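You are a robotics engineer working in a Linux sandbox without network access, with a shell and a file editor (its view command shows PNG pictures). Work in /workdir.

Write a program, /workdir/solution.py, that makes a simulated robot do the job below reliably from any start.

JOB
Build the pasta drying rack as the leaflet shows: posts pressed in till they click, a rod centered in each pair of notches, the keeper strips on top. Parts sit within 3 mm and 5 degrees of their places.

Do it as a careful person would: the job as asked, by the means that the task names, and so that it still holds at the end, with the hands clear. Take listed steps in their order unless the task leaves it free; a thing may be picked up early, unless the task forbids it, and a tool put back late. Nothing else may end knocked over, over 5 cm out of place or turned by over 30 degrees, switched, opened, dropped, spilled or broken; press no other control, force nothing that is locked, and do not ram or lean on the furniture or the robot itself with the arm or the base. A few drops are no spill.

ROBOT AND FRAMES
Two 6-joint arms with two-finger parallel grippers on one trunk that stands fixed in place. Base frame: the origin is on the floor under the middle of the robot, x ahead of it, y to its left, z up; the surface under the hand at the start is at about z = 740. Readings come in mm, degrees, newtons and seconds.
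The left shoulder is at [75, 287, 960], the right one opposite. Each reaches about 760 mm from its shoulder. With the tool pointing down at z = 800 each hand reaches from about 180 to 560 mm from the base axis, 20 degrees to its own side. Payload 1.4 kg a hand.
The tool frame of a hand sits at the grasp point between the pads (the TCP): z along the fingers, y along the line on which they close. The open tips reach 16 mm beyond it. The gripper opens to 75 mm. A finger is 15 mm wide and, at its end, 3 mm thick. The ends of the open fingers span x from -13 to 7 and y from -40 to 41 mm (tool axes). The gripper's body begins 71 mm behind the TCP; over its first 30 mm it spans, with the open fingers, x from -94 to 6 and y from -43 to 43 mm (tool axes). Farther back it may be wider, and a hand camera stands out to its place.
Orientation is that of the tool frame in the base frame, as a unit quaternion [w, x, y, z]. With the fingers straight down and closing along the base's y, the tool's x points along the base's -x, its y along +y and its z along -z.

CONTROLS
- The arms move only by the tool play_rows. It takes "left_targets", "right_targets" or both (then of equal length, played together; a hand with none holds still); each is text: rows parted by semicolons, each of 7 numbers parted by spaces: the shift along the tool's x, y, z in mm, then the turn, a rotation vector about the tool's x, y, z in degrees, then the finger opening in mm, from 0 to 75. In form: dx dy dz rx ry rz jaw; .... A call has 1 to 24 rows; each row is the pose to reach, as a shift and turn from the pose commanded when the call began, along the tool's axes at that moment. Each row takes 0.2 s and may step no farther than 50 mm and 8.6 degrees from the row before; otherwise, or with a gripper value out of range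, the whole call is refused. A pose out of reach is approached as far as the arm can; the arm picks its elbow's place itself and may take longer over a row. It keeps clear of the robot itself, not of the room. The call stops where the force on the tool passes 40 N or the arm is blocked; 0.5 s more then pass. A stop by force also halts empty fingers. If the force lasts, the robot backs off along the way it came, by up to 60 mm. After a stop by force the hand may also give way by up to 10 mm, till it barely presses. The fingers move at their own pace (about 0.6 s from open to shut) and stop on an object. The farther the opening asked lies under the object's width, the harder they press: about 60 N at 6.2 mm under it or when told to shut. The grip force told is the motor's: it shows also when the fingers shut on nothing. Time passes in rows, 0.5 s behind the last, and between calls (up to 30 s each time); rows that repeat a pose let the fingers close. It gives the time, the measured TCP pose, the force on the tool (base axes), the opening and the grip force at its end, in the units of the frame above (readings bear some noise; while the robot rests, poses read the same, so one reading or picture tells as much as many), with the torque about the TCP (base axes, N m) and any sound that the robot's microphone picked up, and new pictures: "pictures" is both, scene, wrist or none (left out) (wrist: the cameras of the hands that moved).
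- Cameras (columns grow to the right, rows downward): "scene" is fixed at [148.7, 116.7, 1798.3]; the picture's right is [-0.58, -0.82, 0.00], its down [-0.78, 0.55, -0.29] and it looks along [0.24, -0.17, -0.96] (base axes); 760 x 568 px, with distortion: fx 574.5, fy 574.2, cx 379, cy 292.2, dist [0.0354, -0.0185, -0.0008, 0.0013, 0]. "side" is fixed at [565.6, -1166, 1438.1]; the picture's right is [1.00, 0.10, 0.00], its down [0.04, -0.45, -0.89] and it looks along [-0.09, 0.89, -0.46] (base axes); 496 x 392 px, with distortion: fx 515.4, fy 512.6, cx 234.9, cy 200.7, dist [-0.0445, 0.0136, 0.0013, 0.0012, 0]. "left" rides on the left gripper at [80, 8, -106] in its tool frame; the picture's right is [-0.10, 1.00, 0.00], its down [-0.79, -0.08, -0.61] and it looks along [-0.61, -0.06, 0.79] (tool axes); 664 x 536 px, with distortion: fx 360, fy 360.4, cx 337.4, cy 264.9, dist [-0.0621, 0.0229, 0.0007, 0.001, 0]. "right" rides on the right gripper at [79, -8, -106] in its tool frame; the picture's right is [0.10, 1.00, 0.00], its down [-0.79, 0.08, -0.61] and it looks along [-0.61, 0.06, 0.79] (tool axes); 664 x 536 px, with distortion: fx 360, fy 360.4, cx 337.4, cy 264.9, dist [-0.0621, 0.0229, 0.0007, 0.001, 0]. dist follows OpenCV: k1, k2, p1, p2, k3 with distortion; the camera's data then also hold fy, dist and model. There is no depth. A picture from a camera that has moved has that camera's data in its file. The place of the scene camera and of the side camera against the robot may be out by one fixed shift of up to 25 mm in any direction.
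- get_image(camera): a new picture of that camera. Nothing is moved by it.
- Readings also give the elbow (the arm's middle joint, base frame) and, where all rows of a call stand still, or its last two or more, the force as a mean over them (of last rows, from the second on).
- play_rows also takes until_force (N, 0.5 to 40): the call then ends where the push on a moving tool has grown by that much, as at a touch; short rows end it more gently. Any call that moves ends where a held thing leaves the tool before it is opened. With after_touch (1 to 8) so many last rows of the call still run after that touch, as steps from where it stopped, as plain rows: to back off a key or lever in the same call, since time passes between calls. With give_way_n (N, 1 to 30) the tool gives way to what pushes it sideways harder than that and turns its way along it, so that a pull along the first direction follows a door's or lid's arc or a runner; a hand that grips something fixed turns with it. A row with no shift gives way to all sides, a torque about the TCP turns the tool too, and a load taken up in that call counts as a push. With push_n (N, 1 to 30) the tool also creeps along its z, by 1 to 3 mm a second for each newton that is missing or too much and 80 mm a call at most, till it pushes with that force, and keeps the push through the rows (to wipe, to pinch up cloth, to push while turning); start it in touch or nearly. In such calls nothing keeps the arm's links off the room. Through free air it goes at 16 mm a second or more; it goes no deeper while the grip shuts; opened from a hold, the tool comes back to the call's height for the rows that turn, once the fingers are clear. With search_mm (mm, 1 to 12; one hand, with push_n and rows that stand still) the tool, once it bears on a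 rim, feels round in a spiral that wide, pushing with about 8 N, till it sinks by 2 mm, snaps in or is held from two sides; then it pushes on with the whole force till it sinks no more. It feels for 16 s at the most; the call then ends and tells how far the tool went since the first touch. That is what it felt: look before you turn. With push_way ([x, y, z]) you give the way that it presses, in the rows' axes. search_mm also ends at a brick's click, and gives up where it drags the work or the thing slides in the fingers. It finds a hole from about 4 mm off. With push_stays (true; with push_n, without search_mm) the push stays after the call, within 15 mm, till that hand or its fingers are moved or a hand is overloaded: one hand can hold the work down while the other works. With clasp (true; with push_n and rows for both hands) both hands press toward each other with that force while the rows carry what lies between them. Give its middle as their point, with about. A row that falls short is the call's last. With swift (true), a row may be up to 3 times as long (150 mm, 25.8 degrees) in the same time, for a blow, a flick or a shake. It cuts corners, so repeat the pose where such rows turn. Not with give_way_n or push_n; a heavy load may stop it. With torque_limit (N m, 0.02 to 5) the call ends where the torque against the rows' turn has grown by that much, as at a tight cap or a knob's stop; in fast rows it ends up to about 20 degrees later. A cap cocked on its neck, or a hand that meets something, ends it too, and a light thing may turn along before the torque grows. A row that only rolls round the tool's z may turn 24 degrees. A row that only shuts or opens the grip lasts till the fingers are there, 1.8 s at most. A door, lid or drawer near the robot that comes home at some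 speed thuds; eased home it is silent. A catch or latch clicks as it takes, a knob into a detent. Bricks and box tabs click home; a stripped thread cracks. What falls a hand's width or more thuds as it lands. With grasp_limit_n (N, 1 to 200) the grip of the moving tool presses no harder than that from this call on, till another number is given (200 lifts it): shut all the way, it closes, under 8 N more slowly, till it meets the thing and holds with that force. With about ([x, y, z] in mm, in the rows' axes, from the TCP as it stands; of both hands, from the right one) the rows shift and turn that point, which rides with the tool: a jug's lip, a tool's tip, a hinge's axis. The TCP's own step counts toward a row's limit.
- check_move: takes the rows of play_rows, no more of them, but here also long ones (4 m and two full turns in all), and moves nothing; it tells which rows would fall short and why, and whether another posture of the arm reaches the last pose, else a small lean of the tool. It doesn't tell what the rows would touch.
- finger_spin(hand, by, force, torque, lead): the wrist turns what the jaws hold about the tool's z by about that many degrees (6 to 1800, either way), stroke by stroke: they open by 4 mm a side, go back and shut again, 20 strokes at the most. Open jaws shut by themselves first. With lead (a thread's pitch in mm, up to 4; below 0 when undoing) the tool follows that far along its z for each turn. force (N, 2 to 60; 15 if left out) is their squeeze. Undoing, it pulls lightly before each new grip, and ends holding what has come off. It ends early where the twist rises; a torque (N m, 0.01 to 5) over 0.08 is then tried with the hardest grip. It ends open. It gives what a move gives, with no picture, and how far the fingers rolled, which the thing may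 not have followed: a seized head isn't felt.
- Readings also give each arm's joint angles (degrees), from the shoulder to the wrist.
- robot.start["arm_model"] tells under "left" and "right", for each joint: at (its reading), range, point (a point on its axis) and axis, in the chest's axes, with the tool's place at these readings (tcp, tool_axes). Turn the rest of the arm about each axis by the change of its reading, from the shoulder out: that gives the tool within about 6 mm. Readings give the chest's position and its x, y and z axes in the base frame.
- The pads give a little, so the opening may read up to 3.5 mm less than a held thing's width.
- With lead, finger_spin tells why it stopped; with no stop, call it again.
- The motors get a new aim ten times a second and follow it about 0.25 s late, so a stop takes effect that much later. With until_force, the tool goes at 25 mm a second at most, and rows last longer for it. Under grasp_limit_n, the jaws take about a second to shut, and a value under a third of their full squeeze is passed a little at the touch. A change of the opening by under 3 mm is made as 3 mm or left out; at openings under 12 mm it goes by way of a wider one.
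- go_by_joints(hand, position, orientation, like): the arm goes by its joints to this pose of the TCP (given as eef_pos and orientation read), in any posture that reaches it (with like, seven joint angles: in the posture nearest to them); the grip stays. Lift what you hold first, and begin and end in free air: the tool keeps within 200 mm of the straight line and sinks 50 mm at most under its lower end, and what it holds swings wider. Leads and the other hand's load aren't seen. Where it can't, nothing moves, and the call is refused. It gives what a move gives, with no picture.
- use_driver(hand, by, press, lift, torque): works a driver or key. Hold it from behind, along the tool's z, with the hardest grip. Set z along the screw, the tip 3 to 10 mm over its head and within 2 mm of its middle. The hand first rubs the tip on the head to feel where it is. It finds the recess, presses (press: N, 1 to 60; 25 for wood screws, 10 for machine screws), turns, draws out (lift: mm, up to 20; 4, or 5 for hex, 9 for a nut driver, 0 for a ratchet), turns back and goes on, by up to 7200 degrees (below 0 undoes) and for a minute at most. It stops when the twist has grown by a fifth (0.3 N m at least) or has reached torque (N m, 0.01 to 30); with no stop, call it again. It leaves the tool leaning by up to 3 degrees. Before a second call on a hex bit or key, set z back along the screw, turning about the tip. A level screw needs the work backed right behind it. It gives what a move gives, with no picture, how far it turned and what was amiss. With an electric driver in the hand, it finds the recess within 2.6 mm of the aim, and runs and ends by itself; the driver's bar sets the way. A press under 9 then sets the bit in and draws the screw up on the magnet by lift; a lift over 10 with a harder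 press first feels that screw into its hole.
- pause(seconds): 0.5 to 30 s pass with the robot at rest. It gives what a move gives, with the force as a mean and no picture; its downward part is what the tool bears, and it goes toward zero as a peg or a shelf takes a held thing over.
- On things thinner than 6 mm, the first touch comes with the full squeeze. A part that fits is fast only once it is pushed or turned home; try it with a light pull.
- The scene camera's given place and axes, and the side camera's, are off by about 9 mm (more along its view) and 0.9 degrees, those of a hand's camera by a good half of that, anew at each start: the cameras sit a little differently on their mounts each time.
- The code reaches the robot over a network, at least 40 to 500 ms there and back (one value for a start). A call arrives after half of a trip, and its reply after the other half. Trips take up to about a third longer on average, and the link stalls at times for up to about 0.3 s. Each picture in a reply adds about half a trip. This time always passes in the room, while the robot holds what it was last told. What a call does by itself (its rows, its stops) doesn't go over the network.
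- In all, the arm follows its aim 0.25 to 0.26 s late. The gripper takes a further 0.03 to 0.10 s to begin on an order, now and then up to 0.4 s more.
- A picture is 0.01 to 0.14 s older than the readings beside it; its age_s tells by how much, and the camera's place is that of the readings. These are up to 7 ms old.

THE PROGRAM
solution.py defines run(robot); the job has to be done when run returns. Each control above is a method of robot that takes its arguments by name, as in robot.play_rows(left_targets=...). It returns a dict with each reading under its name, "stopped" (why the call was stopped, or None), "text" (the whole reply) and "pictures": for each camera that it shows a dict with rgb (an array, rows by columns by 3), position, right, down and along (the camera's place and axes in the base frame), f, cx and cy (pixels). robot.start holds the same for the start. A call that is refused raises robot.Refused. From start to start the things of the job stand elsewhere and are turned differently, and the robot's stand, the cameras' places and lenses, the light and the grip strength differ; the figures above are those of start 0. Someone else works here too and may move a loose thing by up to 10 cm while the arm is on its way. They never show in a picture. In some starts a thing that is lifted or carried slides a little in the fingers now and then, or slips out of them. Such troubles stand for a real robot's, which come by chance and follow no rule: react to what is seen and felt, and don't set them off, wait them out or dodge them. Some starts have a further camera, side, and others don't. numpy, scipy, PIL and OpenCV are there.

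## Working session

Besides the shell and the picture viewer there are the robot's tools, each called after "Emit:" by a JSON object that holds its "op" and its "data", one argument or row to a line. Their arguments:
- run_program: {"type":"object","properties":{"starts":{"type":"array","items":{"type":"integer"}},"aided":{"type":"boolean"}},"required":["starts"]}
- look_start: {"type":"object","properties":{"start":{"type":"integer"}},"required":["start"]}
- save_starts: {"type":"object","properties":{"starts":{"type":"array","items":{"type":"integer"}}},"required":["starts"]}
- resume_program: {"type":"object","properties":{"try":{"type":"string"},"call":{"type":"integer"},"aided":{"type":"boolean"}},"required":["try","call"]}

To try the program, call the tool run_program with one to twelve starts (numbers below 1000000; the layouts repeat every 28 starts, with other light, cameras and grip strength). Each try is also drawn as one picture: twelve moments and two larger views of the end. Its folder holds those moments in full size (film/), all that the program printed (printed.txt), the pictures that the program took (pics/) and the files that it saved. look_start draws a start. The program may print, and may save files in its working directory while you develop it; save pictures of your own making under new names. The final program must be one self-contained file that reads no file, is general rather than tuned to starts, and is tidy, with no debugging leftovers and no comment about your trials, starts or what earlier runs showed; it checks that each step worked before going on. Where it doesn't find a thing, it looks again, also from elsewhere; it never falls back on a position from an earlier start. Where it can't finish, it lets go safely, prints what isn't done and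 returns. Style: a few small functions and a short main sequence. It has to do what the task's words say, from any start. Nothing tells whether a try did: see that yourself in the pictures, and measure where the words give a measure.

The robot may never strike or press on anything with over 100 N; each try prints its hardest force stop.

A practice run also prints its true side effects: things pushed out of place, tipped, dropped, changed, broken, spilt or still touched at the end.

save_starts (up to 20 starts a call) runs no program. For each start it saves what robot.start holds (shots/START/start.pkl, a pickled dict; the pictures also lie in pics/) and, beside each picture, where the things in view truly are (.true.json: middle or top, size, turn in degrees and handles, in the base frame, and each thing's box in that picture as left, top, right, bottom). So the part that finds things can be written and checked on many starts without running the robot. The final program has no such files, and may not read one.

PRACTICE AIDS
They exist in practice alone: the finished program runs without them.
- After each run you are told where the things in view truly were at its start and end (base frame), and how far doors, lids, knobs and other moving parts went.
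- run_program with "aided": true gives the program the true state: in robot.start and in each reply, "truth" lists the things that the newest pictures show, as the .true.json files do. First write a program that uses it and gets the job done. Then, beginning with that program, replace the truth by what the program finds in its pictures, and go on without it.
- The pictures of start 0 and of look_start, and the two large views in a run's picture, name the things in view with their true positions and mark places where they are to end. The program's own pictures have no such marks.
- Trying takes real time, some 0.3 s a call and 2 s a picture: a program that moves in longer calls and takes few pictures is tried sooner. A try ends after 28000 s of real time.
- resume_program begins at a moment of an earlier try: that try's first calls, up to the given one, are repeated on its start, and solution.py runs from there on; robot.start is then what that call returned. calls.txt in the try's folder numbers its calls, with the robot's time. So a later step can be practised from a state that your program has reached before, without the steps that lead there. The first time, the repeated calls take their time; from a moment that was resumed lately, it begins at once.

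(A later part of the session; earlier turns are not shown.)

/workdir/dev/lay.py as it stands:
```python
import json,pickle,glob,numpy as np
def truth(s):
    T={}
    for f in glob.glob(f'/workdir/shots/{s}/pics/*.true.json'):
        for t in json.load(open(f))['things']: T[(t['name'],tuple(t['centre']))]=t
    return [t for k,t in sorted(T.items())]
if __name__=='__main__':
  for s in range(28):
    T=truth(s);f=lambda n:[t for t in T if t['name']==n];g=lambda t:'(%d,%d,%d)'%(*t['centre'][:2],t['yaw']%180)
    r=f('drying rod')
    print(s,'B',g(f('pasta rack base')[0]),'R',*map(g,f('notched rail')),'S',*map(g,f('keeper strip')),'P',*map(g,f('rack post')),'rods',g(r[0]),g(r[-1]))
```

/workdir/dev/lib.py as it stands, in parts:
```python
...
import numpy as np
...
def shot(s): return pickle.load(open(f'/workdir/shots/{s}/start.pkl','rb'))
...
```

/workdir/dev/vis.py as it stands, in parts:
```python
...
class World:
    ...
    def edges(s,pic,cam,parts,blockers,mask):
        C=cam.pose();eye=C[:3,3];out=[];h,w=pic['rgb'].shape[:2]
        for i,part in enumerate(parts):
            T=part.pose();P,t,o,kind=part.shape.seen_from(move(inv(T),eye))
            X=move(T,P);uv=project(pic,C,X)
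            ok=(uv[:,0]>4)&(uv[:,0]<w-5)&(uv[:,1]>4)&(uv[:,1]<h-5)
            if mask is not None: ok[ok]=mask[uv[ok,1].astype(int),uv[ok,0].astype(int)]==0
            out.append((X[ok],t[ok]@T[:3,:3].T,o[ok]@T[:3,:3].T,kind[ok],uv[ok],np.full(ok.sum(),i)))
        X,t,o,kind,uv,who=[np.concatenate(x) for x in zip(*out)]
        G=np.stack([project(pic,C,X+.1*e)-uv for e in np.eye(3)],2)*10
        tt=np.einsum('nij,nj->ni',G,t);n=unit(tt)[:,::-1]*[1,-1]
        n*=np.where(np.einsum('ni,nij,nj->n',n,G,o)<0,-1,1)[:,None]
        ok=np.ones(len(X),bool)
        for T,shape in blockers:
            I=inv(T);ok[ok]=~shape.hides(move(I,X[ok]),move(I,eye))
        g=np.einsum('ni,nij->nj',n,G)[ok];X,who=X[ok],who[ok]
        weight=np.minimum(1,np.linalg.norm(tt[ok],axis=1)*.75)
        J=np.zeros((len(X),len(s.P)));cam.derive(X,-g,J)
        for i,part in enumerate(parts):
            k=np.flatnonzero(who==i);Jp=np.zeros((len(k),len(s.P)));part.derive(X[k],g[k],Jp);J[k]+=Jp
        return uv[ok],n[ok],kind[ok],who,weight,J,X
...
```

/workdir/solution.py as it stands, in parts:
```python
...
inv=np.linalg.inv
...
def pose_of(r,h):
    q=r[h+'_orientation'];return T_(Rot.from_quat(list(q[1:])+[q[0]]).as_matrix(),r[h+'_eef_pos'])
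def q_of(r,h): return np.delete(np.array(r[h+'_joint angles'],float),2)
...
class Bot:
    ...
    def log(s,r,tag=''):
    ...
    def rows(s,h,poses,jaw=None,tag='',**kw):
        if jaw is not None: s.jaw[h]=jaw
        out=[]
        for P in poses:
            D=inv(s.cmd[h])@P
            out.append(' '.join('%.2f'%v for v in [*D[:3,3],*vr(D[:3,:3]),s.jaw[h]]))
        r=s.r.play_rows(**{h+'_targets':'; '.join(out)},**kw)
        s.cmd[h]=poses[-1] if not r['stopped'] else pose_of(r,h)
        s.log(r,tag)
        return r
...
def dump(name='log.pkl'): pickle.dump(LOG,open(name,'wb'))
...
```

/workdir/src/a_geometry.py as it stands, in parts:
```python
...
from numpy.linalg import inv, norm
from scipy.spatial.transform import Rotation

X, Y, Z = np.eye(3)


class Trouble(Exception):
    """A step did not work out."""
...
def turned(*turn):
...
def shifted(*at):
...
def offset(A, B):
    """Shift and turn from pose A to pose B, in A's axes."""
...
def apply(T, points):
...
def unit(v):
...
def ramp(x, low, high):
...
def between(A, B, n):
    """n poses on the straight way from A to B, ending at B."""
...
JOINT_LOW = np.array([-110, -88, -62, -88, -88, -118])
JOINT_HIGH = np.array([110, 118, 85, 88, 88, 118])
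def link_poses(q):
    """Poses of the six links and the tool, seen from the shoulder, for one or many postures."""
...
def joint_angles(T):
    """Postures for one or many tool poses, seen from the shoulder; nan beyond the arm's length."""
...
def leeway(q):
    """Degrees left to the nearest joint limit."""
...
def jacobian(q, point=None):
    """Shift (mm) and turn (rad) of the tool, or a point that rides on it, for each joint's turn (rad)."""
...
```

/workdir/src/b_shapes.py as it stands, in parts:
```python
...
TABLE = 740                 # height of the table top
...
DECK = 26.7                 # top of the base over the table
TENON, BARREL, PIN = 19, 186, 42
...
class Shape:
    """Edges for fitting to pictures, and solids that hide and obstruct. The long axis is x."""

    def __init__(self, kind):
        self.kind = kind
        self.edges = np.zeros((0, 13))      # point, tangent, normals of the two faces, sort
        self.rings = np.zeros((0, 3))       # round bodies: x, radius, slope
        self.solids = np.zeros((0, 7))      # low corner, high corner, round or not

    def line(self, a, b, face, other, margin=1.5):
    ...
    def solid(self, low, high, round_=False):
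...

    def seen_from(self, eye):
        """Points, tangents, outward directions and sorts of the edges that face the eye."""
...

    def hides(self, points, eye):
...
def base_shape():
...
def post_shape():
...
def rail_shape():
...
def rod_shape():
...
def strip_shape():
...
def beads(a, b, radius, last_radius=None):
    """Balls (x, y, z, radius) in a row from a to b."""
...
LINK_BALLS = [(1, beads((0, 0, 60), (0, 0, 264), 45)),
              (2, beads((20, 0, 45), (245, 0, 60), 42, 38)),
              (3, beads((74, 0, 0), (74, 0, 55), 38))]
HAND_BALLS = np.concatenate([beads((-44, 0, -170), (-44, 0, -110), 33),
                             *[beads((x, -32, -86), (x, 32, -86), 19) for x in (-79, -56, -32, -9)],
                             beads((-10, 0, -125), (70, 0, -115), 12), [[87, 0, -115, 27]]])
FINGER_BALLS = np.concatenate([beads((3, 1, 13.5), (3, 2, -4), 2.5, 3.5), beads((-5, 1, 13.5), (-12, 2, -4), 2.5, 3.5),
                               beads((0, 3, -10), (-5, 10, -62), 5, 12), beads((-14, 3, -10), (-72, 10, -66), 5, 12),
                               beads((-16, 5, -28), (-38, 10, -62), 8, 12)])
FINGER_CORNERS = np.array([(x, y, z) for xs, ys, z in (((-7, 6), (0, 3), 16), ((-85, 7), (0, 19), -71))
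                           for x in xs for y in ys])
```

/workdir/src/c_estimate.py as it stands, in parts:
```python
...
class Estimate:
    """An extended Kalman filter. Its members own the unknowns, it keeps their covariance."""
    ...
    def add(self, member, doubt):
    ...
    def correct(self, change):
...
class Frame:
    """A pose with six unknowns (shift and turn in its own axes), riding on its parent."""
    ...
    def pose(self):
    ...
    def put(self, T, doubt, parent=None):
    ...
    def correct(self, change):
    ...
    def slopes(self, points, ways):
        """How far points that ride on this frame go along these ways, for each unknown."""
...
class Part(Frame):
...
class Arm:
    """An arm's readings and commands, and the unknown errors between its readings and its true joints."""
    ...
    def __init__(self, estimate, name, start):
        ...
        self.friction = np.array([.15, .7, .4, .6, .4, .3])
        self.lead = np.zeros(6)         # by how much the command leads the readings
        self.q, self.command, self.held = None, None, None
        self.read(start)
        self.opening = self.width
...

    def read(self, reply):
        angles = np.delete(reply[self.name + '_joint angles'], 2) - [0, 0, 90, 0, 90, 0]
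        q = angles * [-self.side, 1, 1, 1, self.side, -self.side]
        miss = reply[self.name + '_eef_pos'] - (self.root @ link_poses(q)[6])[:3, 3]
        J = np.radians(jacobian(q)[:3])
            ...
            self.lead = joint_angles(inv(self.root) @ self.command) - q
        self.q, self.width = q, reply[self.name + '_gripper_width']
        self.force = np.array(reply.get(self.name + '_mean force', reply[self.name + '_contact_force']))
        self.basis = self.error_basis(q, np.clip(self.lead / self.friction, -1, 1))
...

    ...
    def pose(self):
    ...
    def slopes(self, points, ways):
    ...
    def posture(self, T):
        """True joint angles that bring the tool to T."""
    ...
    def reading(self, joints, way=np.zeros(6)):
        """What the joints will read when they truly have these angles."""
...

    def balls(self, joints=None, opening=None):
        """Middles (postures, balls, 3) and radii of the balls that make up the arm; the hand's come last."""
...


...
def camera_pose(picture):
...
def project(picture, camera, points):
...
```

View /workdir/pics/m.png

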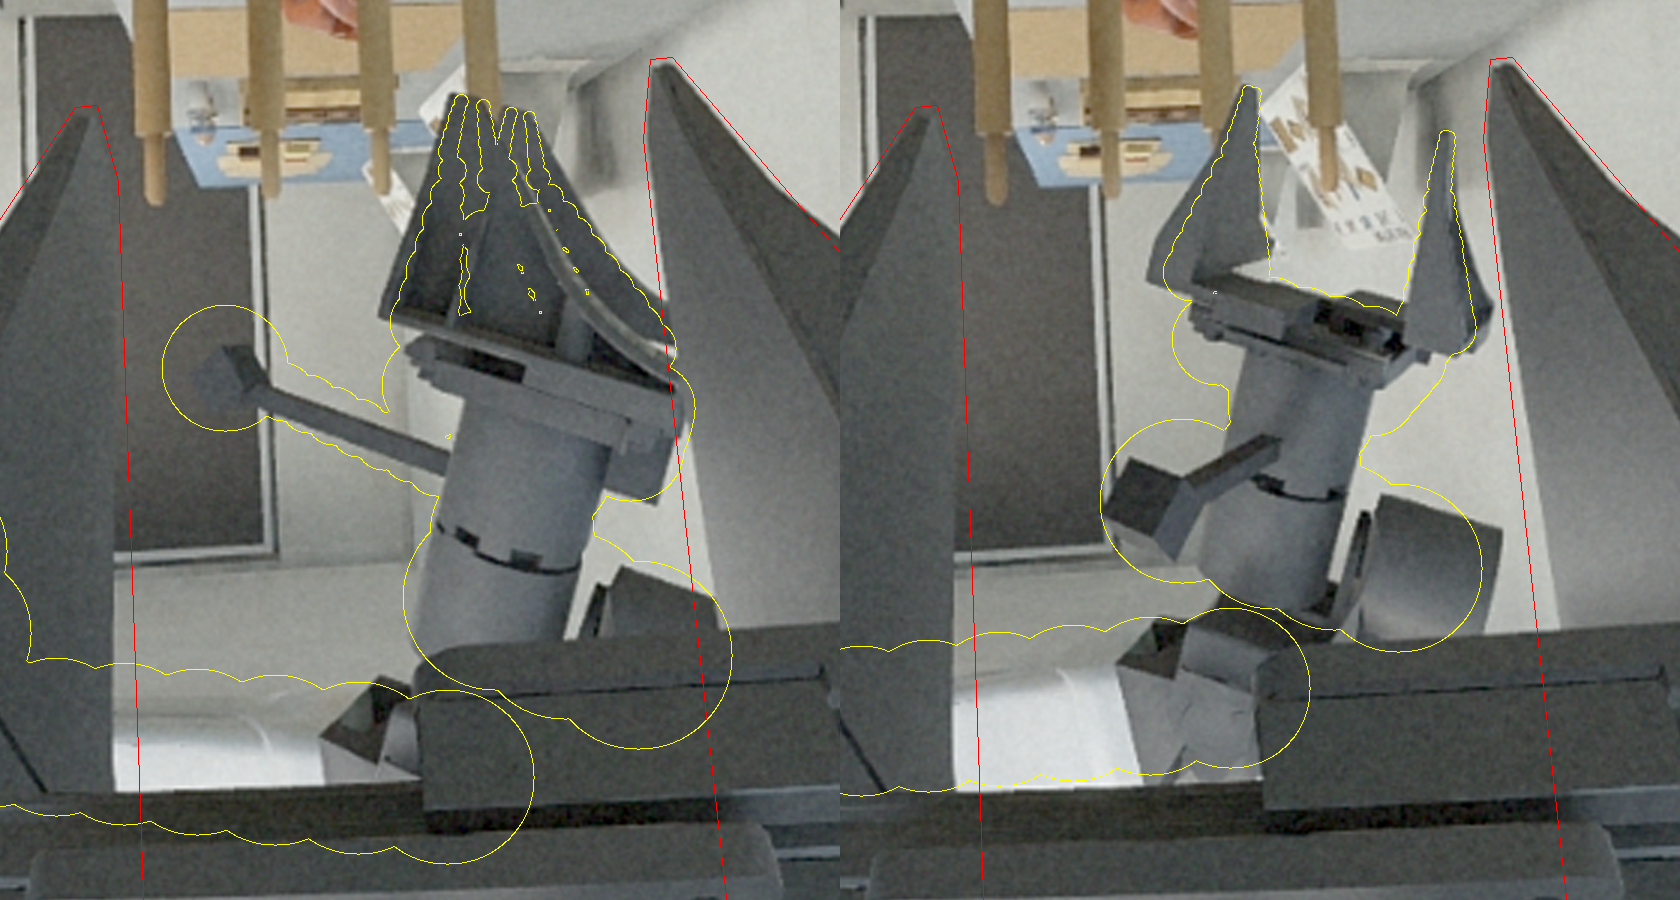

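```bash
cd /workdir/src; python - <<'E'
s=open('b_shapes.py').read()
s=s.replace("(3, beads((74, 0, 0), (74, 0, 55), 38))]","(3, beads((74, 0, 0), (74, 0, 60), 39))]")
s=s.replace("[[87, 0, -115, 27]]","[[85, 0, -113, 24], [-78, 0, -108, 20]]")
s=s.replace("beads((0, 3, -10), (-5, 10, -62), 5, 12), beads((-14, 3, -10), (-72, 10, -66), 5, 12),\n                               beads((-16, 5, -28), (-38, 10, -62), 8, 12)","beads((1, 3, -10), (-3, 12, -64), 5, 13), beads((-13, 3, -10), (-74, 12, -66), 5, 13),\n                               beads((-16, 5, -28), (-38, 12, -64), 8, 13)")
s=s.replace("((-85, 7), (0, 19), -71)","((-85, 7), (0, 21), -71)")
open('b_shapes.py','w').write(s)
s=open('a_geometry.py').read()
s=s.replace("from scipy.spatial.transform import Rotation","from scipy.sparse.csgraph import dijkstra\nfrom scipy.spatial.distance import cdist\nfrom scipy.spatial.transform import Rotation")
s=s.replace("X, Y, Z = np.eye(3)\n","X, Y, Z = np.eye(3)\nRANDOM = np.random.default_rng(0)\n")
open('a_geometry.py','w').write(s)
E
cat > d_views.py <<'E'


def warmth(colour):
    """Well above zero for wood, about zero for the robot and the paper, below it for the table."""
    return (colour[..., 0] - colour[..., 1:].mean(-1)) / (colour.mean(-1) + 12)


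def edge_candidates(image, pixels, normals, sorts, reach):
    """Places along each normal that look like the expected edge, and how much so."""
    steps, along = np.arange(-reach - 4, reach + 4.01, .5), normals[:, ::-1] * [1, -1]
    profile = 0
    for k in (-1, 0, 1):
        at = ((pixels + k * along)[:, None] + steps[:, None] * normals[:, None]).astype(np.float32)
        profile = profile + cv2.remap(image, at, None, cv2.INTER_LINEAR, borderMode=cv2.BORDER_REPLICATE) / 3

    def beside(values, k):
        return values[:, 8 + k:len(steps) - 8 + k]

    change = norm(profile[:, 4:] + profile[:, 3:-1] - profile[:, 1:-3] - profile[:, :-4], axis=2) / 2
    far_in, inward, step, outward, far_out = [beside(np.pad(change, ((0, 0), (2, 2))), k) for k in range(-2, 3)]
    peak = (step > inward) & (step >= np.max([far_in, outward, far_out], 0))
    warm, light = warmth(profile), profile.mean(2)
    warm_in, warm_out, light_in, light_out = beside(warm, -4), beside(warm, 4), beside(light, -4), beside(light, 4)
    contrast = 2 * step / (light_in + light_out + 30)
    on_wood = ramp(contrast, .06, .2) * ramp(warm_out, .04, .14)
    on_other = ramp(warm_in - warm_out, .08, .3) * ramp(warm_out, .3, .1) * ramp(contrast, .04, .12)
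    hole = ramp((light_in - light_out) / (light_in + 5), .1, .35)
    like = peak * ramp(warm_in, .04, .14) * np.choose(sorts[:, None], [np.maximum(on_other, .5 * on_wood), .6 * on_wood, hole])
    where = steps[8:-8] + .25 * peak * (inward - outward) / np.minimum(inward - 2 * step + outward, -1e-3)
    best = np.argsort(-like, 1)[:, :max(3, reach // 3)]
    return np.take_along_axis(where, best, 1), np.take_along_axis(like, best, 1)


def nearest_edges(where, like, width):
    trust = like * np.exp(-where ** 2 / (2 * width ** 2))
    pick = np.arange(len(where)), trust.argmax(1)
    return where[pick], trust[pick]


def best_guess(A, done, where, like, weight):
    """The best of many corrections, each drawn by taking a few of the edge candidates at their word.

    A tells how far the edges move for unknowns of unit doubt; done is the correction made so far.
    """
    U, size, V = np.linalg.svd(A, full_matrices=False)
    n = max(1, int((np.abs(U * size).max(0) > .4).sum()))
    B, prior = U[:, :n] * size[:n], -V[:n] @ done
    guesses = [np.zeros((1, n)), prior[None]]
    for _ in range(25):
        drawn, doubt = np.tile(prior, (12, 1)), np.eye(n)
        for _ in range(min(n + 4, 20)):
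            spread = ((B @ doubt) * B).sum(1)
            appeal = like.max(1) * weight * np.minimum(spread, 25) * (spread > .5)
            if appeal.sum() <= 0:
                break
            k = RANDOM.choice(len(appeal), p=appeal / appeal.sum())
            miss = where[k] - (drawn @ B[k])[:, None]
            odds = np.log(like[k] + 1e-9) - miss ** 2 / (2 * spread[k] + 1) + RANDOM.gumbel(size=miss.shape)
            gain = doubt @ B[k] / (spread[k] + .3)
            drawn = drawn + np.outer(miss[np.arange(12), odds.argmax(1)] * (odds.max(1) > -5), gain)
            doubt = doubt - np.outer(gain, doubt @ B[k])
        guesses.append(drawn)

    def merit(guess):
        return (nearest_edges(where - (B @ guess)[:, None], like, 1.2)[1] * weight).sum() - ((guess - prior) ** 2).sum()

    def polished(guess):
        for width in (2, 1.5, 1, 1):
            miss, trust = nearest_edges(where - (B @ guess)[:, None], like, width)
            weighted = B.T * trust * weight
            guess = np.linalg.solve(np.eye(n) + weighted @ B, prior + weighted @ (miss + B @ guess))
        return guess

    return V[:n].T @ max(map(polished, sorted(np.vstack(guesses), key=merit)[-8:]), key=merit)


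class View:
    """One picture, taken with the robot standing as it does now."""

    def __init__(self, world, name, picture):
        self.world, self.picture, self.camera = world, picture, world.cameras[name]
        self.image = picture['rgb'].astype(np.float32)
        self.open = np.pad(np.ones(np.subtract(self.image.shape[:2], 10), np.uint8), 5)
        if name in world.arms:
            self.mask_hand(world.arms[name])
        balls = [arm.balls() for arm in world.arms.values() if arm.name != name]
        self.middles, self.radii = np.concatenate([m[0] for m, _ in balls]), np.concatenate([r for _, r in balls]) + 5

    def mask_hand(self, arm):
        doubt = np.sqrt(np.diag(self.world.estimate.covariance)[arm.camera.index[:3]].max())
        finger = FINGER_CORNERS + Y * arm.width / 2
        body = list(itertools.product((-94, 6), (-50, 50), (-71, -100)))
        for corners in (finger, finger * [1, -1, 1], body):
            hull = cv2.convexHull(project(self.picture, arm.camera.local, corners).astype(np.int32))
            cv2.polylines(cv2.fillPoly(self.open, [hull], 0), [hull], True, 0, int(8 + 12 * doubt))

    def shows(self, points, parts=()):
        """Which points are in the picture and not behind the robot or these parts."""
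        camera = self.camera.pose()
        column, row = np.clip(project(self.picture, camera, points), 0, np.subtract(self.open.shape[::-1], 1)).astype(int).T
        seen, eye = self.open[row, column] > 0, camera[:3, 3]
        rays, balls = points[seen] - eye, self.middles - eye
        along = np.clip(unit(rays) @ balls.T, 0, norm(rays, axis=1)[:, None])
        seen[seen] = ((balls ** 2).sum(1) - 2 * along * (unit(rays) @ balls.T) + along ** 2 > self.radii ** 2).all(1)
        for part in parts:
            back = inv(part.pose())
            seen[seen] = ~part.shape.hides(apply(back, points[seen]), apply(back, eye))
        return seen

    def edges(self, parts):
        """The parts' visible edge points: pixel, outward normal, sort, owner, weight and slopes by the unknowns."""
        camera, found = self.camera.pose(), []
        for k, part in enumerate(parts):
            T = part.pose()
            at, tangent, out, sort = part.shape.seen_from(apply(inv(T), camera[:3, 3]))
            found.append((apply(T, at), tangent @ T[:3, :3].T, out @ T[:3, :3].T, sort, np.full(len(at), k)))
        found = [np.concatenate(column) for column in zip(*found)]
        seen = self.shows(found[0], [part for part in self.world.parts if part.known or part in parts])
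        at, tangent, out, sort, owner = [column[seen] for column in found]
        pixels = project(self.picture, camera, at)
        G = np.stack([project(self.picture, camera, at + .1 * axis) - pixels for axis in (X, Y, Z)], 2) * 10
        along = np.einsum('nij,nj->ni', G, tangent)
        normals = unit(along)[:, ::-1] * [1, -1]
        normals *= np.where(np.einsum('ni,nij,nj->n', normals, G, out) < 0, -1, 1)[:, None]
        ways = np.einsum('ni,nij->nj', normals, G)
        J = self.camera.slopes(at, -ways)
        for k, part in enumerate(parts):
            J[owner == k] += part.slopes(at[owner == k], ways[owner == k])
        return pixels, normals, sort, owner, np.minimum(1, norm(along, axis=1) * .75), J

    def fit(self, parts, least=.45):
        """Correct the estimate by this picture, unless too few edges are found.

        Returns for each part how many of its edge points should show, and how many do.
        """
        estimate = self.world.estimate
        S = np.linalg.cholesky(estimate.covariance + 1e-9 * np.eye(len(estimate.covariance)))
        done = np.zeros(len(S))
        for turn in range(4):
            pixels, normals, sorts, owner, weight, J = self.edges(parts)
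            if len(pixels) < 10:
                estimate.correct(-S @ done)
                return np.zeros((len(parts), 2))
            A = J @ S
            spread = np.percentile(norm(A, axis=1), 98)
            reach = int(np.clip(3 * spread, 4, (70, 25, 4, 4)[turn]))
            where, like = edge_candidates(self.image, pixels, normals, sorts, reach)
            change = best_guess(A, done, where, like, weight) if turn < 2 and spread > 1 else 0 * done
            worth = weight / np.maximum(1, np.bincount(owner, weight) / 100)[owner]
            for width in (1.5, 1, .8):
                miss, trust = nearest_edges(where - (A @ change)[:, None], like, width)
                weighted = A.T * trust * worth
                H = np.eye(len(done)) + weighted @ A
                change = np.linalg.solve(H, weighted @ (miss + A @ change) - done)
            done += change
            estimate.correct(S @ change)
        hit = (trust > .12) & (np.abs(miss) < 1.3)
        tally = np.stack([np.bincount(owner, w, len(parts)) for w in (weight, weight * hit)], 1)
        self.last = pixels, hit, done  # DEV
        if tally[:, 1].sum() < least * tally[:, 0].sum():
            estimate.correct(-S @ done)
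            return tally * [1, 0]
        estimate.covariance = S @ np.linalg.solve(H, S.T)
        return tally
E
cat > f_motion.py <<'E'


# ---------------------------------------------------------------- the robot in its surroundings

STIFFNESS = np.array([80, 80, 80, 10, 10, 10]) * 1000 * np.pi / 180     # N mm per degree
STRIDE = np.array([1.6, 1.6, 1.4, 1, .8, .6])                           # how much a joint's turn counts in a way's length


class World:
    """The robot, what is known of the things around it, and the plain moves."""

    def __init__(self, robot):
        self.robot, self.estimate, self.heard = robot, Estimate(), ''
        self.arms = {name: Arm(self.estimate, name, robot.start) for name in ('left', 'right')}
        self.cameras = {name: arm.camera for name, arm in self.arms.items()}
        for name, picture in robot.start['pictures'].items():
            if name not in self.arms:
                self.cameras[name] = Frame(self.estimate, camera_pose(picture), [15, 15, 15, .7, .7, .7])
        shapes = [base_shape()] + [post_shape()] * 4 + [rail_shape()] * 2 + [rod_shape()] * 9 + [strip_shape()] * 2
        self.parts = [Part(self.estimate, shape) for shape in shapes]
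        self.base = self.parts[0]
        self.fixtures = {'table': (np.eye(4), (-500, -1500, 0), (1500, 1500, TABLE)),
                         'stand': (np.eye(4), (-300, -450, 860), (130, 450, 897))}

    def other(self, arm):
        return self.arms['right' if arm.name == 'left' else 'left']

    def of_kind(self, kind):
        return [part for part in self.parts if part.kind == kind]

    def look(self, *names):
        """Take pictures and correct the estimate by them; returns the edges due and seen for each part."""
        tally = {part: np.zeros(2) for part in self.parts}
        for name in names:
            parts = [part for part in self.parts if part.known]
            for part, count in zip(parts, self.view(name).fit(parts)):
                tally[part] += count
        return tally

    def view(self, name):
        return View(self, name, self.robot.get_image(camera=name)['pictures'][name])

    def obstacles(self, skip=()):
        """Rows of poses (inverted, at the middle), half sizes and roundness of all that may be hit."""
        solids = [(T, low, high, False) for name, (T, low, high) in self.fixtures.items() if name not in skip]
        for part in self.parts:
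            if part.known and part not in skip:
                own = part.shape.solids
                own = own if part.kind == 'post' else [np.r_[own[:, :3].min(0), own[:, 3:].max(0)]]
                solids += [(part.pose(), solid[:3], solid[3:6], solid[6]) for solid in own]
        return [np.array(column) for column in zip(*[
            (inv(T @ shifted(*np.add(low, high) / 2)), np.subtract(high, low) / 2, round_ > 0) for T, low, high, round_ in solids])]

    def gaps(self, middles, radii, skip=()):
        """Distance of each ball from the nearest obstacle."""
        frames, halves, round_ = self.obstacles(skip)
        gap = np.full(middles.shape[:-1], 999.)
        for T, half, is_round in zip(frames, halves, round_):
            d = np.abs(apply(T, middles))
            if is_round:
                d[..., 1], d[..., 2] = np.hypot(d[..., 1], d[..., 2]), 0
            d -= half
            gap = np.minimum(gap, np.sqrt((np.maximum(d, 0) ** 2).sum(-1)))
        return gap - radii

    def clearance(self, arm, postures, skip=(), opening=None, cargo=True, partner=True):
        """How far the arm, and what it holds, stays from everything in these postures."""
        middles, radii = arm.balls(postures, opening)
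        fore, hand = sum(len(b) for _, b in LINK_BALLS[:2]), sum(len(b) for _, b in LINK_BALLS)
        if cargo and arm.held:
            balls = arm.held.shape.balls()
            carried = arm.shoulder.local @ link_poses(np.atleast_2d(postures))[6] @ inv(arm.pose()) @ arm.held.pose()
            middles, radii = np.concatenate([middles, apply(carried, balls[:, :3])], 1), np.r_[radii, balls[:, 3]]
        clear = self.gaps(middles, radii, [*skip, arm.held]).min(1)
        others, sizes = self.other(arm).balls()
        for k, balls in enumerate(middles):
            clear[k] = min(clear[k], (cdist(balls[hand + 2:], balls[:fore]) - radii[hand + 2:, None] - radii[:fore]).min() + 8)
            if partner:
                clear[k] = min(clear[k], (cdist(balls, others[0]) - radii[:, None] - sizes).min() - 12)
        return clear

    def route(self, arm, goal, margin=18):
        """Postures by which the arm gets to the goal without touching anything, or None."""
        ends = np.array([arm.joints, goal])
        at_ends = self.clearance(arm, ends) - 2

        def free(a, b):
            way = np.linspace(a, b, int(norm((b - a) * STRIDE) / 3) + 2)
            need = np.minimum(margin, (at_ends + cdist(way * STRIDE, ends * STRIDE)).min(1))
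            return all((self.clearance(arm, way[k::4]) >= need[k::4]).all() for k in range(min(4, len(way))))

        if free(*ends):
            return ends
        for spread in (12, 25, 40):
            nodes = ends[0] + RANDOM.uniform(0, 1, (150, 1)) * (goal - ends[0]) + RANDOM.normal(0, spread, (150, 6))
            nodes = nodes[leeway(nodes) > 4]
            nodes = np.r_[ends, nodes[self.clearance(arm, nodes) > margin + 10][:40]]
            cost, checked = cdist(nodes * STRIDE, nodes * STRIDE) + 25, set()
            for _ in range(150):
                length, before = dijkstra(cost, indices=0, return_predecessors=True)
                if np.isinf(length[1]):
                    break
                way = [1]
                while way[0]:
                    way.insert(0, before[way[0]])
                for leg in set(zip(way, way[1:])) - checked:
                    checked.add(leg)
                    if not free(*nodes[list(leg)]):
                        cost[leg] = cost[leg[::-1]] = np.inf
                        break
                else:
                    return nodes[way]

    def take(self, reply):
        self.heard += reply['text']
        for arm in self.arms.values():
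            arm.read(reply)

    def anchor(self, arm):
        """Tell the arm to be where it is, so that the pose it is commanded to is known."""
        T = arm.root @ link_poses(arm.q)[6]
        reply = self.robot.go_by_joints(hand=arm.name, position=T[:3, 3].tolist(),
                                        orientation=np.roll(Rotation.from_matrix(T[:3, :3]).as_quat(), 1).tolist())
        arm.command = T
        self.take(reply)

    def send(self, commands, **options):
        """Play commanded poses, the same number for each arm."""
        while len(next(iter(commands.values()))):
            rows = {arm.name + '_targets': ';'.join(' '.join(f'{v:.3f}' for v in (*offset(arm.command, T), arm.opening))
                                                    for T in poses[:24]) for arm, poses in commands.items()}
            reply = self.robot.play_rows(**rows, **options)
            for arm, poses in commands.items():
                arm.command = poses[:24][-1]
            self.take(reply)
            if reply['stopped']:
                for arm in commands:
                    self.anchor(arm)
                raise Trouble(f'stopped: {reply["stopped"]}')
            commands = {arm: poses[24:] for arm, poses in commands.items()}

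    def follow(self, ways, pushes=None, **options):
        """Lead arms through true postures, a row each. The commands lead by what friction and load take.

        pushes gives for an arm the force to exert in each row, and where, in the tool's axes.
        """
        commands = {}
        for arm, postures in ways.items():
            forces, point = (pushes or {}).get(arm, (np.zeros((len(postures), 3)), np.zeros(3)))
            last, poses = arm.joints, [arm.command]
            for joints, force in zip(postures, forces):
                moves = np.abs(joints - last) > .06
                arm.way, last = np.where(moves, np.sign(joints - last), arm.way), np.where(moves, joints, last)
                q = arm.reading(joints, arm.way) + arm.way * arm.friction + arm.bias + arm.yielding(joints, force, point)
                poses.append(arm.root @ link_poses(np.clip(q, JOINT_LOW, JOINT_HIGH))[6])
            commands[arm] = poses
        steps = np.max([[np.max(norm(offset(A, B).reshape(2, 3), axis=1) / [49, 8.4]) for A, B in zip(poses, poses[1:])]
                        for poses in commands.values()], 0)
        self.send({arm: [T for A, B, step in zip(poses, poses[1:], steps) for T in between(A, B, int(step) + 1)]
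                   for arm, poses in commands.items()}, **options)

    def travel(self, arm, goal):
        """Go to a posture through free air."""
        way = self.route(arm, goal)
        if way is None:
            raise Trouble(f'no free way for the {arm.name} arm')
        postures = []
        for a, b in zip(way, way[1:]):
            tool = link_poses(np.linspace(a, b, 9))[6]
            rows = 8 * max(np.max(norm(offset(A, B).reshape(2, 3), axis=1) / [44, 7.5]) for A, B in zip(tool, tool[1:]))
            postures += [a + f * (b - a) for f in eased(rows)]
        self.follow({arm: postures + [goal]})

    def line(self, arm, goal, speed=60):
        """Postures along the straight way to a pose of the tool."""
        A, d = arm.pose(), offset(arm.pose(), goal)
        postures = arm.posture(np.array([A @ pose(d[:3] * f, d[3:] * f) for f in eased(5 * max(norm(d[:3]), 4 * norm(d[3:])) / speed)]))
        if leeway(postures).min() < 0:
            raise Trouble(f'out of the {arm.name} arm\'s reach')
        return np.r_[postures, postures[-1:]]

    def glide(self, arm, goal, speed=60):
        self.follow({arm: self.line(arm, goal, speed)})

    def jaws(self, arm, opening, **options):
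        arm.opening = opening
        self.send({arm: [arm.command]}, **options)


def eased(rows):
    """Shares of a way that takes so many rows at full speed, begun and ended gently."""
    steps = np.r_[.4, np.ones(int(rows)), .5, .2] if rows > 1 else np.r_[.7, .3]
    return np.cumsum(steps) / steps.sum()
E
python - <<'E'
s=open('/workdir/src/b_shapes.py').read()
s=s.replace('''    def seen_from(self, eye):''','''    def balls(self):
        if self.kind == 'post':
            return np.r_[beads((6 - TENON, 0, 0), (BARREL + PIN - 6, 0, 0), 6), beads((8, 0, 0), (BARREL - 8, 0, 0), 12)]
        length, width = self.solids[:, 3:5].max(0)
        return beads((width - length, 0, 0), (length - width, 0, 0), width + 1)

    def seen_from(self, eye):''')
open('/workdir/src/b_shapes.py','w').write(s)
s=open('/workdir/src/c_estimate.py').read()
s=s.replace('''        self.lead = np.zeros(6)         # by how much the command leads the readings
''','''        self.lead = np.zeros(6)         # by how much the command leads the readings
        self.way, self.bias = np.zeros(6), np.zeros(6)
''')
s=s.replace('''    def balls(self, joints=None''','''    def yielding(self, joints, force, point):
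        """By how much the soft joints give way when a point on the tool exerts this force."""
        return force @ jacobian(joints, apply(link_poses(joints)[6], point))[:3] / STIFFNESS

    def balls(self, joints=None''')
open('/workdir/src/c_estimate.py','w').write(s)
E
cd /workdir/dev; cat > wrap.py <<'E'


# ---- DEV wrapper
import pickle, time, traceback
np.set_printoptions(precision=2, suppress=True, linewidth=200)
LOG = []


class Spy:
    def __init__(self, robot):
        self.r, self.start, self.Refused, self.clock = robot, robot.start, robot.Refused, 0
        LOG.append(('start', {}, robot.start))

    def __getattr__(self, name):
        def call(**kw):
            try:
                r = getattr(self.r, name)(**kw)
            except self.Refused as e:
                LOG.append((name, kw, str(e)))
                raise
            k = dict(r)
            k['pictures'] = {n: dict(p, rgb=cv2.imencode('.png', p['rgb'])[1]) for n, p in r.get('pictures', {}).items()}
            LOG.append((name, kw, k))
            self.clock = r.get('clock', self.clock)
            return r
        return call


real_run = run


def run(robot):
    t = time.time()
    try:
        real_run(Spy(robot))
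    finally:
        pickle.dump(LOG, open('log.pkl', 'wb'))
        print('calls', len(LOG), 'real', round(time.time() - t), 'cpu', round(time.process_time()))
E
cat > aid.py <<'E'


def aim(at, az=0, tilt=0, roll=0, side=0):
    return pose(at, (0, 0, az)) @ turned(0, 180 - tilt, 0) @ turned(side, 0, 0) @ turned(0, 0, roll)


UP = turned(0, -90, 0)


def from_truth(world, truth):
    seen = set()
    todo = {k: world.of_kind(k) for k in ('base', 'rail', 'strip', 'rod', 'post')}
    posts = []
    for t in truth:
        k = t['name'].split()[-1]; c = np.array(t['centre'])
        if (k, tuple(c)) in seen or k not in todo: continue
        seen.add((k, tuple(c)))
        if k == 'post': posts.append((c, t['yaw'])); continue
        p = todo[k].pop(0); p.known = True
        z = dict(base=740, rail=751, strip=746, rod=758)[k]
        p.put(pose((c[0], c[1], z), (0, 0, t['yaw'])), [.5, .5, .5 * (k == 'rod'), 0, 0, .4])
    posts.sort(key=lambda p: p[0][0]); a, b = posts[0][0], posts[1][0]
    for i, p in enumerate(todo['post']):
        c = a + i * (b - a); p.known = True
        p.put(pose((c[0], c[1], 748 + TENON)) @ UP, [1, 1 + i, 1 + i, 0, .5, .5])


def viewpoints(world, arm, target, n=300, dist=(220, 380)):
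    """random clear postures whose camera has the target in the open part of its picture"""
    out = []
    for _ in range(n):
        R = aim((0, 0, 0), RANDOM.uniform(-70, 70), RANDOM.uniform(-15, 70), RANDOM.uniform(-100, 100), RANDOM.uniform(-35, 35))
        d = apply(R, unit(np.array([-.3, 0, .95])))
        R[:3, 3] = target - d * RANDOM.uniform(*dist) - apply(R, arm.camera.local[:3, 3])
        out.append(R)
    q = arm.posture(np.array(out)); q = q[leeway(q) > 6]
    return q[world.clearance(arm, q) > 35]


def show(world, name, tag=''):
    v = world.view(name); parts = [p for p in world.parts if p.known]
    t = v.fit(parts); s = t.sum(0)
    print('look', len(LOG) - 1, name, tag, '%d/%d' % (s[1], s[0]), '|u| %.1f' % norm(v.last[2]) if hasattr(v, 'last') else '')
    return v
E
cat > e3.py <<'E'


def run(robot):
    w = World(robot); from_truth(w, robot.start['truth'])
    L, R = w.arms['left'], w.arms['right']
    for a in (L, R): w.anchor(a)
    for a in (L, R):
        w.glide(a, shifted(0, 0, max(0, 1040 - a.pose()[2, 3])) @ a.pose() @ turned(0, -8, 0), 150)
        w.travel(a, a.posture(aim((330, 450 * a.side, 1070), 20 * a.side, 35)))
    show(w, 'scene'); show(w, 'side')
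    for a in (L, R):
        for k in range(7):
            q = viewpoints(w, a, w.base.pose()[:3, 3] + [-60, 60 * a.side, 20])
            w.travel(a, q[0]); show(w, a.name, a.joints - q[0])
            print(np.sqrt(np.diag(w.estimate.covariance))[np.r_[a.index[:6], a.camera.index]])
        tg = w.of_kind('rod')[4].pose()[:3, 3] if a is L else w.of_kind('post')[1].pose()[:3, 3] + [0, 0, 100]
        for k in range(4):
            q = viewpoints(w, a, tg, 1000, (200, 280) if a is L else (280, 400))
            w.travel(a, q[0]); show(w, a.name, 'close')
        print(a.errors.reshape(4, 6), a.camera.local[:3, 3])
        w.travel(a, a.posture(aim((330, 450 * a.side, 1070), 20 * a.side, 35)))
    # servo accuracy
    a = L; P = aim((400, 200, 950), -20, 25); w.travel(a, a.posture(P))
    for k in range(8):
        G = shifted(*RANDOM.uniform(-30, 30, 3)) @ P
        o = []
        for i in range(3):
            w.glide(a, G); o.append(norm(offset(a.pose(), G)[:3])); print(a.way, a.lead, a.joints - a.posture(G))
        print('miss', np.round(o, 1))
    # stiffness: press on the base with shut fingers
    w.jaws(a, 0); B = w.base.pose()
    for tilt in (0, 25):
        P = aim(apply(B, (0, 0, DECK)) + [-30, 40, 0], -30, tilt) @ shifted(0, 0, -16)
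        w.travel(a, a.posture(shifted(0, 0, 40) @ P)); w.glide(a, shifted(0, 0, 2) @ P); w.glide(a, P)
        q = a.posture(P)
        for F in (0, 3, 6, 10, 15, 20, 10, 0):
            w.follow({a: [q] * 4}, {a: ([-F * Z] * 4, 16 * Z)})
            print('tilt', tilt, 'F', F, a.force, 'pos', apply(a.pose(), 16 * Z) - apply(P, 16 * Z), 'dq', a.joints - q, 'lead', a.lead)
        if tilt == 0:
            for F in (10, 20):
                for H in (5, 10, 15):
                    w.follow({a: [q] * 5}, {a: ([-F * Z - H * X] * 5, 16 * Z)})
                    print('drag', F, H, a.force, apply(a.pose(), 16 * Z) - apply(P, 16 * Z))
                    if norm(apply(a.pose(), 16 * Z) - apply(P, 16 * Z)) > 15: break
                w.follow({a: [q] * 4}, {a: ([-0 * Z] * 4, 16 * Z)})
        w.glide(a, shifted(0, 0, 40) @ a.pose())
E
cat > mk.sh <<'E'
#!/bin/bash
# mk.sh exp.py : experiment build;  mk.sh : dev build of the full program
cd /workdir/dev
if [ -n "$1" ]; then cat ../src/[a-y]_*.py aid.py $1 wrap.py > ../solution.py; else cat ../src/[a-z]_*.py wrap.py > ../solution.py; fi
python -m py_compile ../solution.py && wc -l ../solution.py
E
chmod +x mk.sh; ./mk.sh e3.py
cat > fake.py <<'E'
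"""kinematic stand-in for the robot, to catch plain errors"""
from lib import *
import lay
class Fake:
    class Refused(Exception): pass
    def __init__(s,n):
        s.start=shot(n);s.start['truth']=lay.truth(n);s.T={};s.w={};s.clock=0
        for h in('left','right'):
            o=s.start[h+'_orientation'];T=shifted(*s.start[h+'_eef_pos']);T[:3,:3]=Rotation.from_quat(o[1:]+o[:1]).as_matrix();s.T[h]=T;s.w[h]=75
    def reply(s):
        r=dict(text='',stopped=None,clock=s.clock,pictures={})
        for h,g in(('left',1),('right',-1)):
            q=joint_angles(shifted(-60,-300*g,-960)@s.T[h]);assert leeway(q)>-.5,q
            r[h+'_joint angles']=np.insert(q*[-g,1,1,1,g,-g]+[0,0,90,0,90,0],2,0);r[h+'_eef_pos']=s.T[h][:3,3].tolist();r[h+'_gripper_width']=s.w[h];r[h+'_contact_force']=[0,0,0]
        return r
    def go_by_joints(s,hand,position,orientation):
        T=shifted(*position);T[:3,:3]=Rotation.from_quat(np.roll(orientation,-1)).as_matrix();s.T[hand]=T;s.clock+=1;return s.reply()
    def play_rows(s,**kw):
        for h in('left','right'):
            if h+'_targets' in kw:
                R=np.array([r.split() for r in kw[h+'_targets'].split(';')],float);assert len(R)<=24
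                P=[np.eye(4)]+[pose(r[:3],r[3:6]) for r in R]
                for A,B in zip(P,P[1:]): d=offset(A,B);assert norm(d[:3])<50 and norm(d[3:])<8.6
                s.T[h]=s.T[h]@P[-1];s.w[h]=R[-1,6]
        s.clock+=.2*len(R)+.8;return s.reply()
    def get_image(s,camera):
        s.clock+=.5;p=s.start['pictures'][camera];return dict(pictures={camera:dict(p,rgb=p['rgb']*0)})
E
python - <<'E'
from fake import *
import importlib.util,os,time
os.chdir('/tmp');sp=importlib.util.spec_from_file_location('sol','/workdir/solution.py');m=importlib.util.module_from_spec(sp);sp.loader.exec_module(m)
f=Fake(1);m.run(f);print(f.clock)
E
```

```text
921 ../solution.py
look 7 scene  0/1559 |u| 0.0
look 8 side  0/1114 |u| 0.0
look 10 left [-0.15  0.7   0.4  -0.6  -0.4   0.3 ] 0/982 |u| 0.0
[1.  1.3 1.3 3.  3.  2.  4.  4.  4.  0.4 0.4 0.4]
look 13 left [-0.15  0.7  -0.4   0.6   0.4  -0.3 ] 0/580 |u| 0.0
[1.  1.3 1.3 3.  3.  2.  4.  4.  4.  0.4 0.4 0.4]
look 15 left [ 0.15 -0.7   0.4  -0.6  -0.4   0.3 ] 0/1047 |u| 0.0
[1.  1.3 1.3 3.  3.  2.  4.  4.  4.  0.4 0.4 0.4]
look 17 left [ 0.15  0.7  -0.4   0.6  -0.4  -0.3 ] 0/1110 |u| 0.0
[1.  1.3 1.3 3.  3.  2.  4.  4.  4.  0.4 0.4 0.4]
look 19 left [-0.15 -0.7   0.4  -0.6  -0.4  -0.3 ] 0/685 |u| 0.0
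[1.  1.3 1.3 3.  3.  2.  4.  4.  4.  0.4 0.4 0.4]
look 21 left [ 0.15 -0.7   0.4  -0.6   0.4  -0.3 ] 0/645 |u| 0.0
[1.  1.3 1.3 3.  3.  2.  4.  4.  4.  0.4 0.4 0.4]
look 24 left [-0.15  0.7   0.4  -0.6   0.4   0.3 ] 0/665 |u| 0.0
[1.  1.3 1.3 3.  3.  2.  4.  4.  4.  0.4 0.4 0.4]
look 26 left close 0/866 |u| 0.0
look 28 left close 0/1060 |u| 0.0
look 30 left close 0/1021 |u| 0.0
look 32 left close 0/1033 |u| 0.0
[[0. 0. 0. 0. 0. 0.]
 [0. 0. 0. 0. 0. 0.]
 [0. 0. 0. 0. 0. 0.]
 [0. 0. 0. 0. 0. 0.]] [  78.37    7.97 -107.1 ]
look 35 right [ 0.15  0.7   0.4  -0.6  -0.4  -0.3 ] 0/780 |u| 0.0
[1.  1.3 1.3 3.  3.  2.  4.  4.  4.  0.4 0.4 0.4]
look 37 right [-0.15 -0.7   0.4  -0.6   0.4   0.3 ] 0/1029 |u| 0.0
[1.  1.3 1.3 3.  3.  2.  4.  4.  4.  0.4 0.4 0.4]
look 39 right [ 0.15 -0.7  -0.4   0.6  -0.4  -0.3 ] 0/996 |u| 0.0
[1.  1.3 1.3 3.  3.  2.  4.  4.  4.  0.4 0.4 0.4]
look 41 right [-0.15  0.7  -0.4   0.6   0.4   0.3 ] 0/838 |u| 0.0
[1.  1.3 1.3 3.  3.  2.  4.  4.  4.  0.4 0.4 0.4]
look 43 right [-0.15 -0.7   0.4   0.6   0.4  -0.3 ] 0/903 |u| 0.0
[1.  1.3 1.3 3.  3.  2.  4.  4.  4.  0.4 0.4 0.4]
look 45 right [ 0.15  0.7   0.4  -0.6  -0.4   0.3 ] 0/603 |u| 0.0
[1.  1.3 1.3 3.  3.  2.  4.  4.  4.  0.4 0.4 0.4]
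look 47 right [-0.15 -0.7   0.4  -0.6   0.4  -0.3 ] 0/852 |u| 0.0
[1.  1.3 1.3 3.  3.  2.  4.  4.  4.  0.4 0.4 0.4]
look 49 right close 0/904 |u| 0.0
look 51 right close 0/1068 |u| 0.0
look 54 right close 0/589 |u| 0.0
look 56 right close 0/938 |u| 0.0
[[0. 0. 0. 0. 0. 0.]
 [0. 0. 0. 0. 0. 0.]
 [0. 0. 0. 0. 0. 0.]
 [0. 0. 0. 0. 0. 0.]] [  78.52   -7.8  -106.91]
[ 1.  1. -1.  1. -1.  1.] [ 0.  0. -0.  0. -0.  0.] [ 0.15  0.7  -0.4   0.6  -0.4   0.3 ]
[-1. -1.  1. -1.  1. -1.] [ 0.  0. -0.  0. -0.  0.] [-0.15 -0.7   0.4  -0.6   0.4  -0.3 ]
[ 1.  1. -1.  1. -1.  1.] [ 0.  0. -0.  0. -0.  0.] [ 0.15  0.7  -0.4   0.6  -0.4   0.3 ]
miss [2.8 2.8 2.8]
[-1. -1.  1. -1.  1. -1.] [ 0.  0. -0.  0. -0.  0.] [-0.15 -0.7   0.4  -0.6   0.4  -0.3 ]
[ 1.  1. -1.  1. -1.  1.] [ 0. -0. -0.  0. -0. -0.] [ 0.15  0.7  -0.4   0.6  -0.4   0.3 ]
[-1. -1.  1. -1.  1. -1.] [ 0.  0. -0.  0. -0.  0.] [-0.15 -0.7   0.4  -0.6   0.4  -0.3 ]
miss [2.8 2.8 2.8]
[ 1. -1.  1.  1. -1.  1.] [ 0. -0. -0.  0. -0.  0.] [ 0.15 -0.7   0.4   0.6  -0.4   0.3 ]
[-1.  1. -1. -1.  1. -1.] [ 0. -0. -0.  0. -0.  0.] [-0.15  0.7  -0.4  -0.6   0.4  -0.3 ]
[ 1. -1.  1.  1. -1.  1.] [ 0. -0. -0.  0. -0.  0.] [ 0.15 -0.7   0.4   0.6  -0.4   0.3 ]
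miss [4.2 4.3 4.2]
[-1.  1. -1.  1.  1. -1.] [ 0. -0. -0.  0. -0.  0.] [-0.15  0.7  -0.4   0.6   0.4  -0.3 ]
[ 1. -1.  1. -1. -1.  1.] [ 0.  0. -0.  0. -0.  0.] [ 0.15 -0.7   0.4  -0.6  -0.4   0.3 ]
[-1.  1. -1.  1.  1. -1.] [ 0.  0. -0.  0. -0.  0.] [-0.15  0.7  -0.4   0.6   0.4  -0.3 ]
miss [2.9 2.9 2.9]
[-1. -1.  1. -1.  1. -1.] [-0. -0. -0.  0. -0.  0.] [-0.15 -0.7   0.4  -0.6   0.4  -0.3 ]
[ 1.  1. -1.  1. -1.  1.] [-0. -0. -0.  0. -0.  0.] [ 0.15  0.7  -0.4   0.6  -0.4   0.3 ]
[-1. -1.  1. -1.  1. -1.] [-0. -0. -0.  0. -0.  0.] [-0.15 -0.7   0.4  -0.6   0.4  -0.3 ]
miss [2.8 2.8 2.8]
[ 1. -1.  1. -1. -1.  1.] [-0. -0. -0.  0. -0.  0.] [ 0.15 -0.7   0.4  -0.6  -0.4   0.3 ]
[-1.  1. -1.  1.  1. -1.] [ 0. -0. -0.  0. -0.  0.] [-0.15  0.7  -0.4   0.6   0.4  -0.3 ]
[ 1. -1.  1. -1. -1.  1.] [-0. -0. -0.  0. -0.  0.] [ 0.15 -0.7   0.4  -0.6  -0.4   0.3 ]
miss [2.7 2.7 2.7]
[ 1. -1.  1.  1. -1.  1.] [-0.  0. -0.  0.  0. -0.] [ 0.15 -0.7   0.4   0.6  -0.4   0.3 ]
[-1.  1. -1. -1.  1. -1.] [-0.  0. -0.  0.  0.  0.] [-0.15  0.7  -0.4  -0.6   0.4  -0.3 ]
[ 1. -1.  1.  1. -1.  1.] [-0.  0. -0.  0.  0. -0.] [ 0.15 -0.7   0.4   0.6  -0.4   0.3 ]
miss [4.4 4.4 4.4]
[-1.  1.  1. -1.  1. -1.] [-0.  0. -0.  0. -0.  0.] [-0.15  0.7   0.4  -0.6   0.4  -0.3 ]
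[ 1. -1. -1.  1. -1.  1.] [-0.  0. -0.  0. -0.  0.] [ 0.15 -0.7  -0.4   0.6  -0.4   0.3 ]
[-1.  1.  1. -1.  1. -1.] [-0.  0. -0.  0. -0.  0.] [-0.15  0.7   0.4  -0.6   0.4  -0.3 ]
miss [5.3 5.3 5.3]
tilt 0 F 0 [0 0 0] pos [-0.94  2.95 -6.44] dq [ 0.15  0.7   0.4  -0.6   0.4  -0.3 ] lead [-0. -0.  0.  0.  0.  0.]
tilt 0 F 3 [0 0 0] pos [-0.79 -1.99 -0.98] dq [-0.15  0.13 -0.   -0.16 -0.41  0.3 ] lead [-0. -0.  0.  0. -0.  0.]
tilt 0 F 6 [0 0 0] pos [-0.48  2.65 -8.39] dq [ 0.15  0.96  0.39 -0.91  0.39 -0.3 ] lead [-0. -0.  0.  0. -0.  0.]
tilt 0 F 10 [0 0 0] pos [ -5.08   0.41 -18.23] dq [-0.15  2.06  0.92 -1.92 -0.42  0.3 ] lead [-0.  0. -0.  0. -0.  0.]
tilt 0 F 15 [0 0 0] pos [ -6.51   5.99 -30.43] dq [ 0.15  3.44  1.58 -3.18  0.37 -0.3 ] lead [-0.  0. -0.  0.  0. -0.]
tilt 0 F 20 [0 0 0] pos [-12.38   4.51 -42.52] dq [-0.15  4.83  2.24 -4.44 -0.44  0.3 ] lead [-0. -0.  0.  0. -0.  0.]
tilt 0 F 10 [0 0 0] pos [ -3.02   4.06 -18.23] dq [ 0.15  2.06  0.92 -1.92  0.38 -0.3 ] lead [-0.  0. -0.  0. -0. -0.]
tilt 0 F 0 [0 0 0] pos [ 0.84 -2.9   6.47] dq [-0.15 -0.7  -0.4   0.6  -0.4   0.3 ] lead [-0.  0. -0.  0.  0.  0.]
drag 10 5 [0 0 0] [-47.03  13.77 -29.45]
drag 20 5 [0 0 0] [-61.8   17.26 -50.1 ]
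tilt 25 F 0 [0 0 0] pos [-1.11  3.57 -5.74] dq [ 0.15  0.7   0.4  -0.6   0.4   0.3 ] lead [-0. -0. -0.  0.  0.  0.]
tilt 25 F 3 [0 0 0] pos [-9.36  2.4  -3.47] dq [-0.15  0.13  0.15  1.77 -0.4  -0.3 ] lead [-0. -0. -0.  0.  0.  0.]
tilt 25 F 6 [0 0 0] pos [-12.84  10.2  -11.12] dq [0.15 0.96 0.69 1.75 0.41 0.3 ] lead [-0. -0. -0.  0.  0.  0.]
tilt 25 F 10 [0 0 0] pos [-29.72  14.02 -22.17] dq [-0.15  2.06  1.42  3.32 -0.38 -0.3 ] lead [-0. -0. -0.  0.  0.  0.]
tilt 25 F 15 [0 0 0] pos [-45.77  28.76 -34.57] dq [0.15 3.44 2.33 5.28 0.42 0.3 ] lead [-0. -0. -0.  0.  0.  0.]
tilt 25 F 20 [0 0 0] pos [-67.    35.29 -45.37] dq [-0.15  4.83  3.23  7.24 -0.37 -0.3 ] lead [-0. -0.  0.  0.  0.  0.]
tilt 25 F 10 [0 0 0] pos [-27.28  18.34 -22.17] dq [0.15 2.06 1.42 3.32 0.42 0.3 ] lead [-0. -0.  0.  0.  0.  0.]
tilt 25 F 0 [0 0 0] pos [ 5.57 -6.12  7.33] dq [-0.15 -0.7  -0.4  -0.6  -0.4  -0.3 ] lead [-0. -0. -0.  0.  0.  0.]
calls 112 real 13 cpu 25
210.4
```

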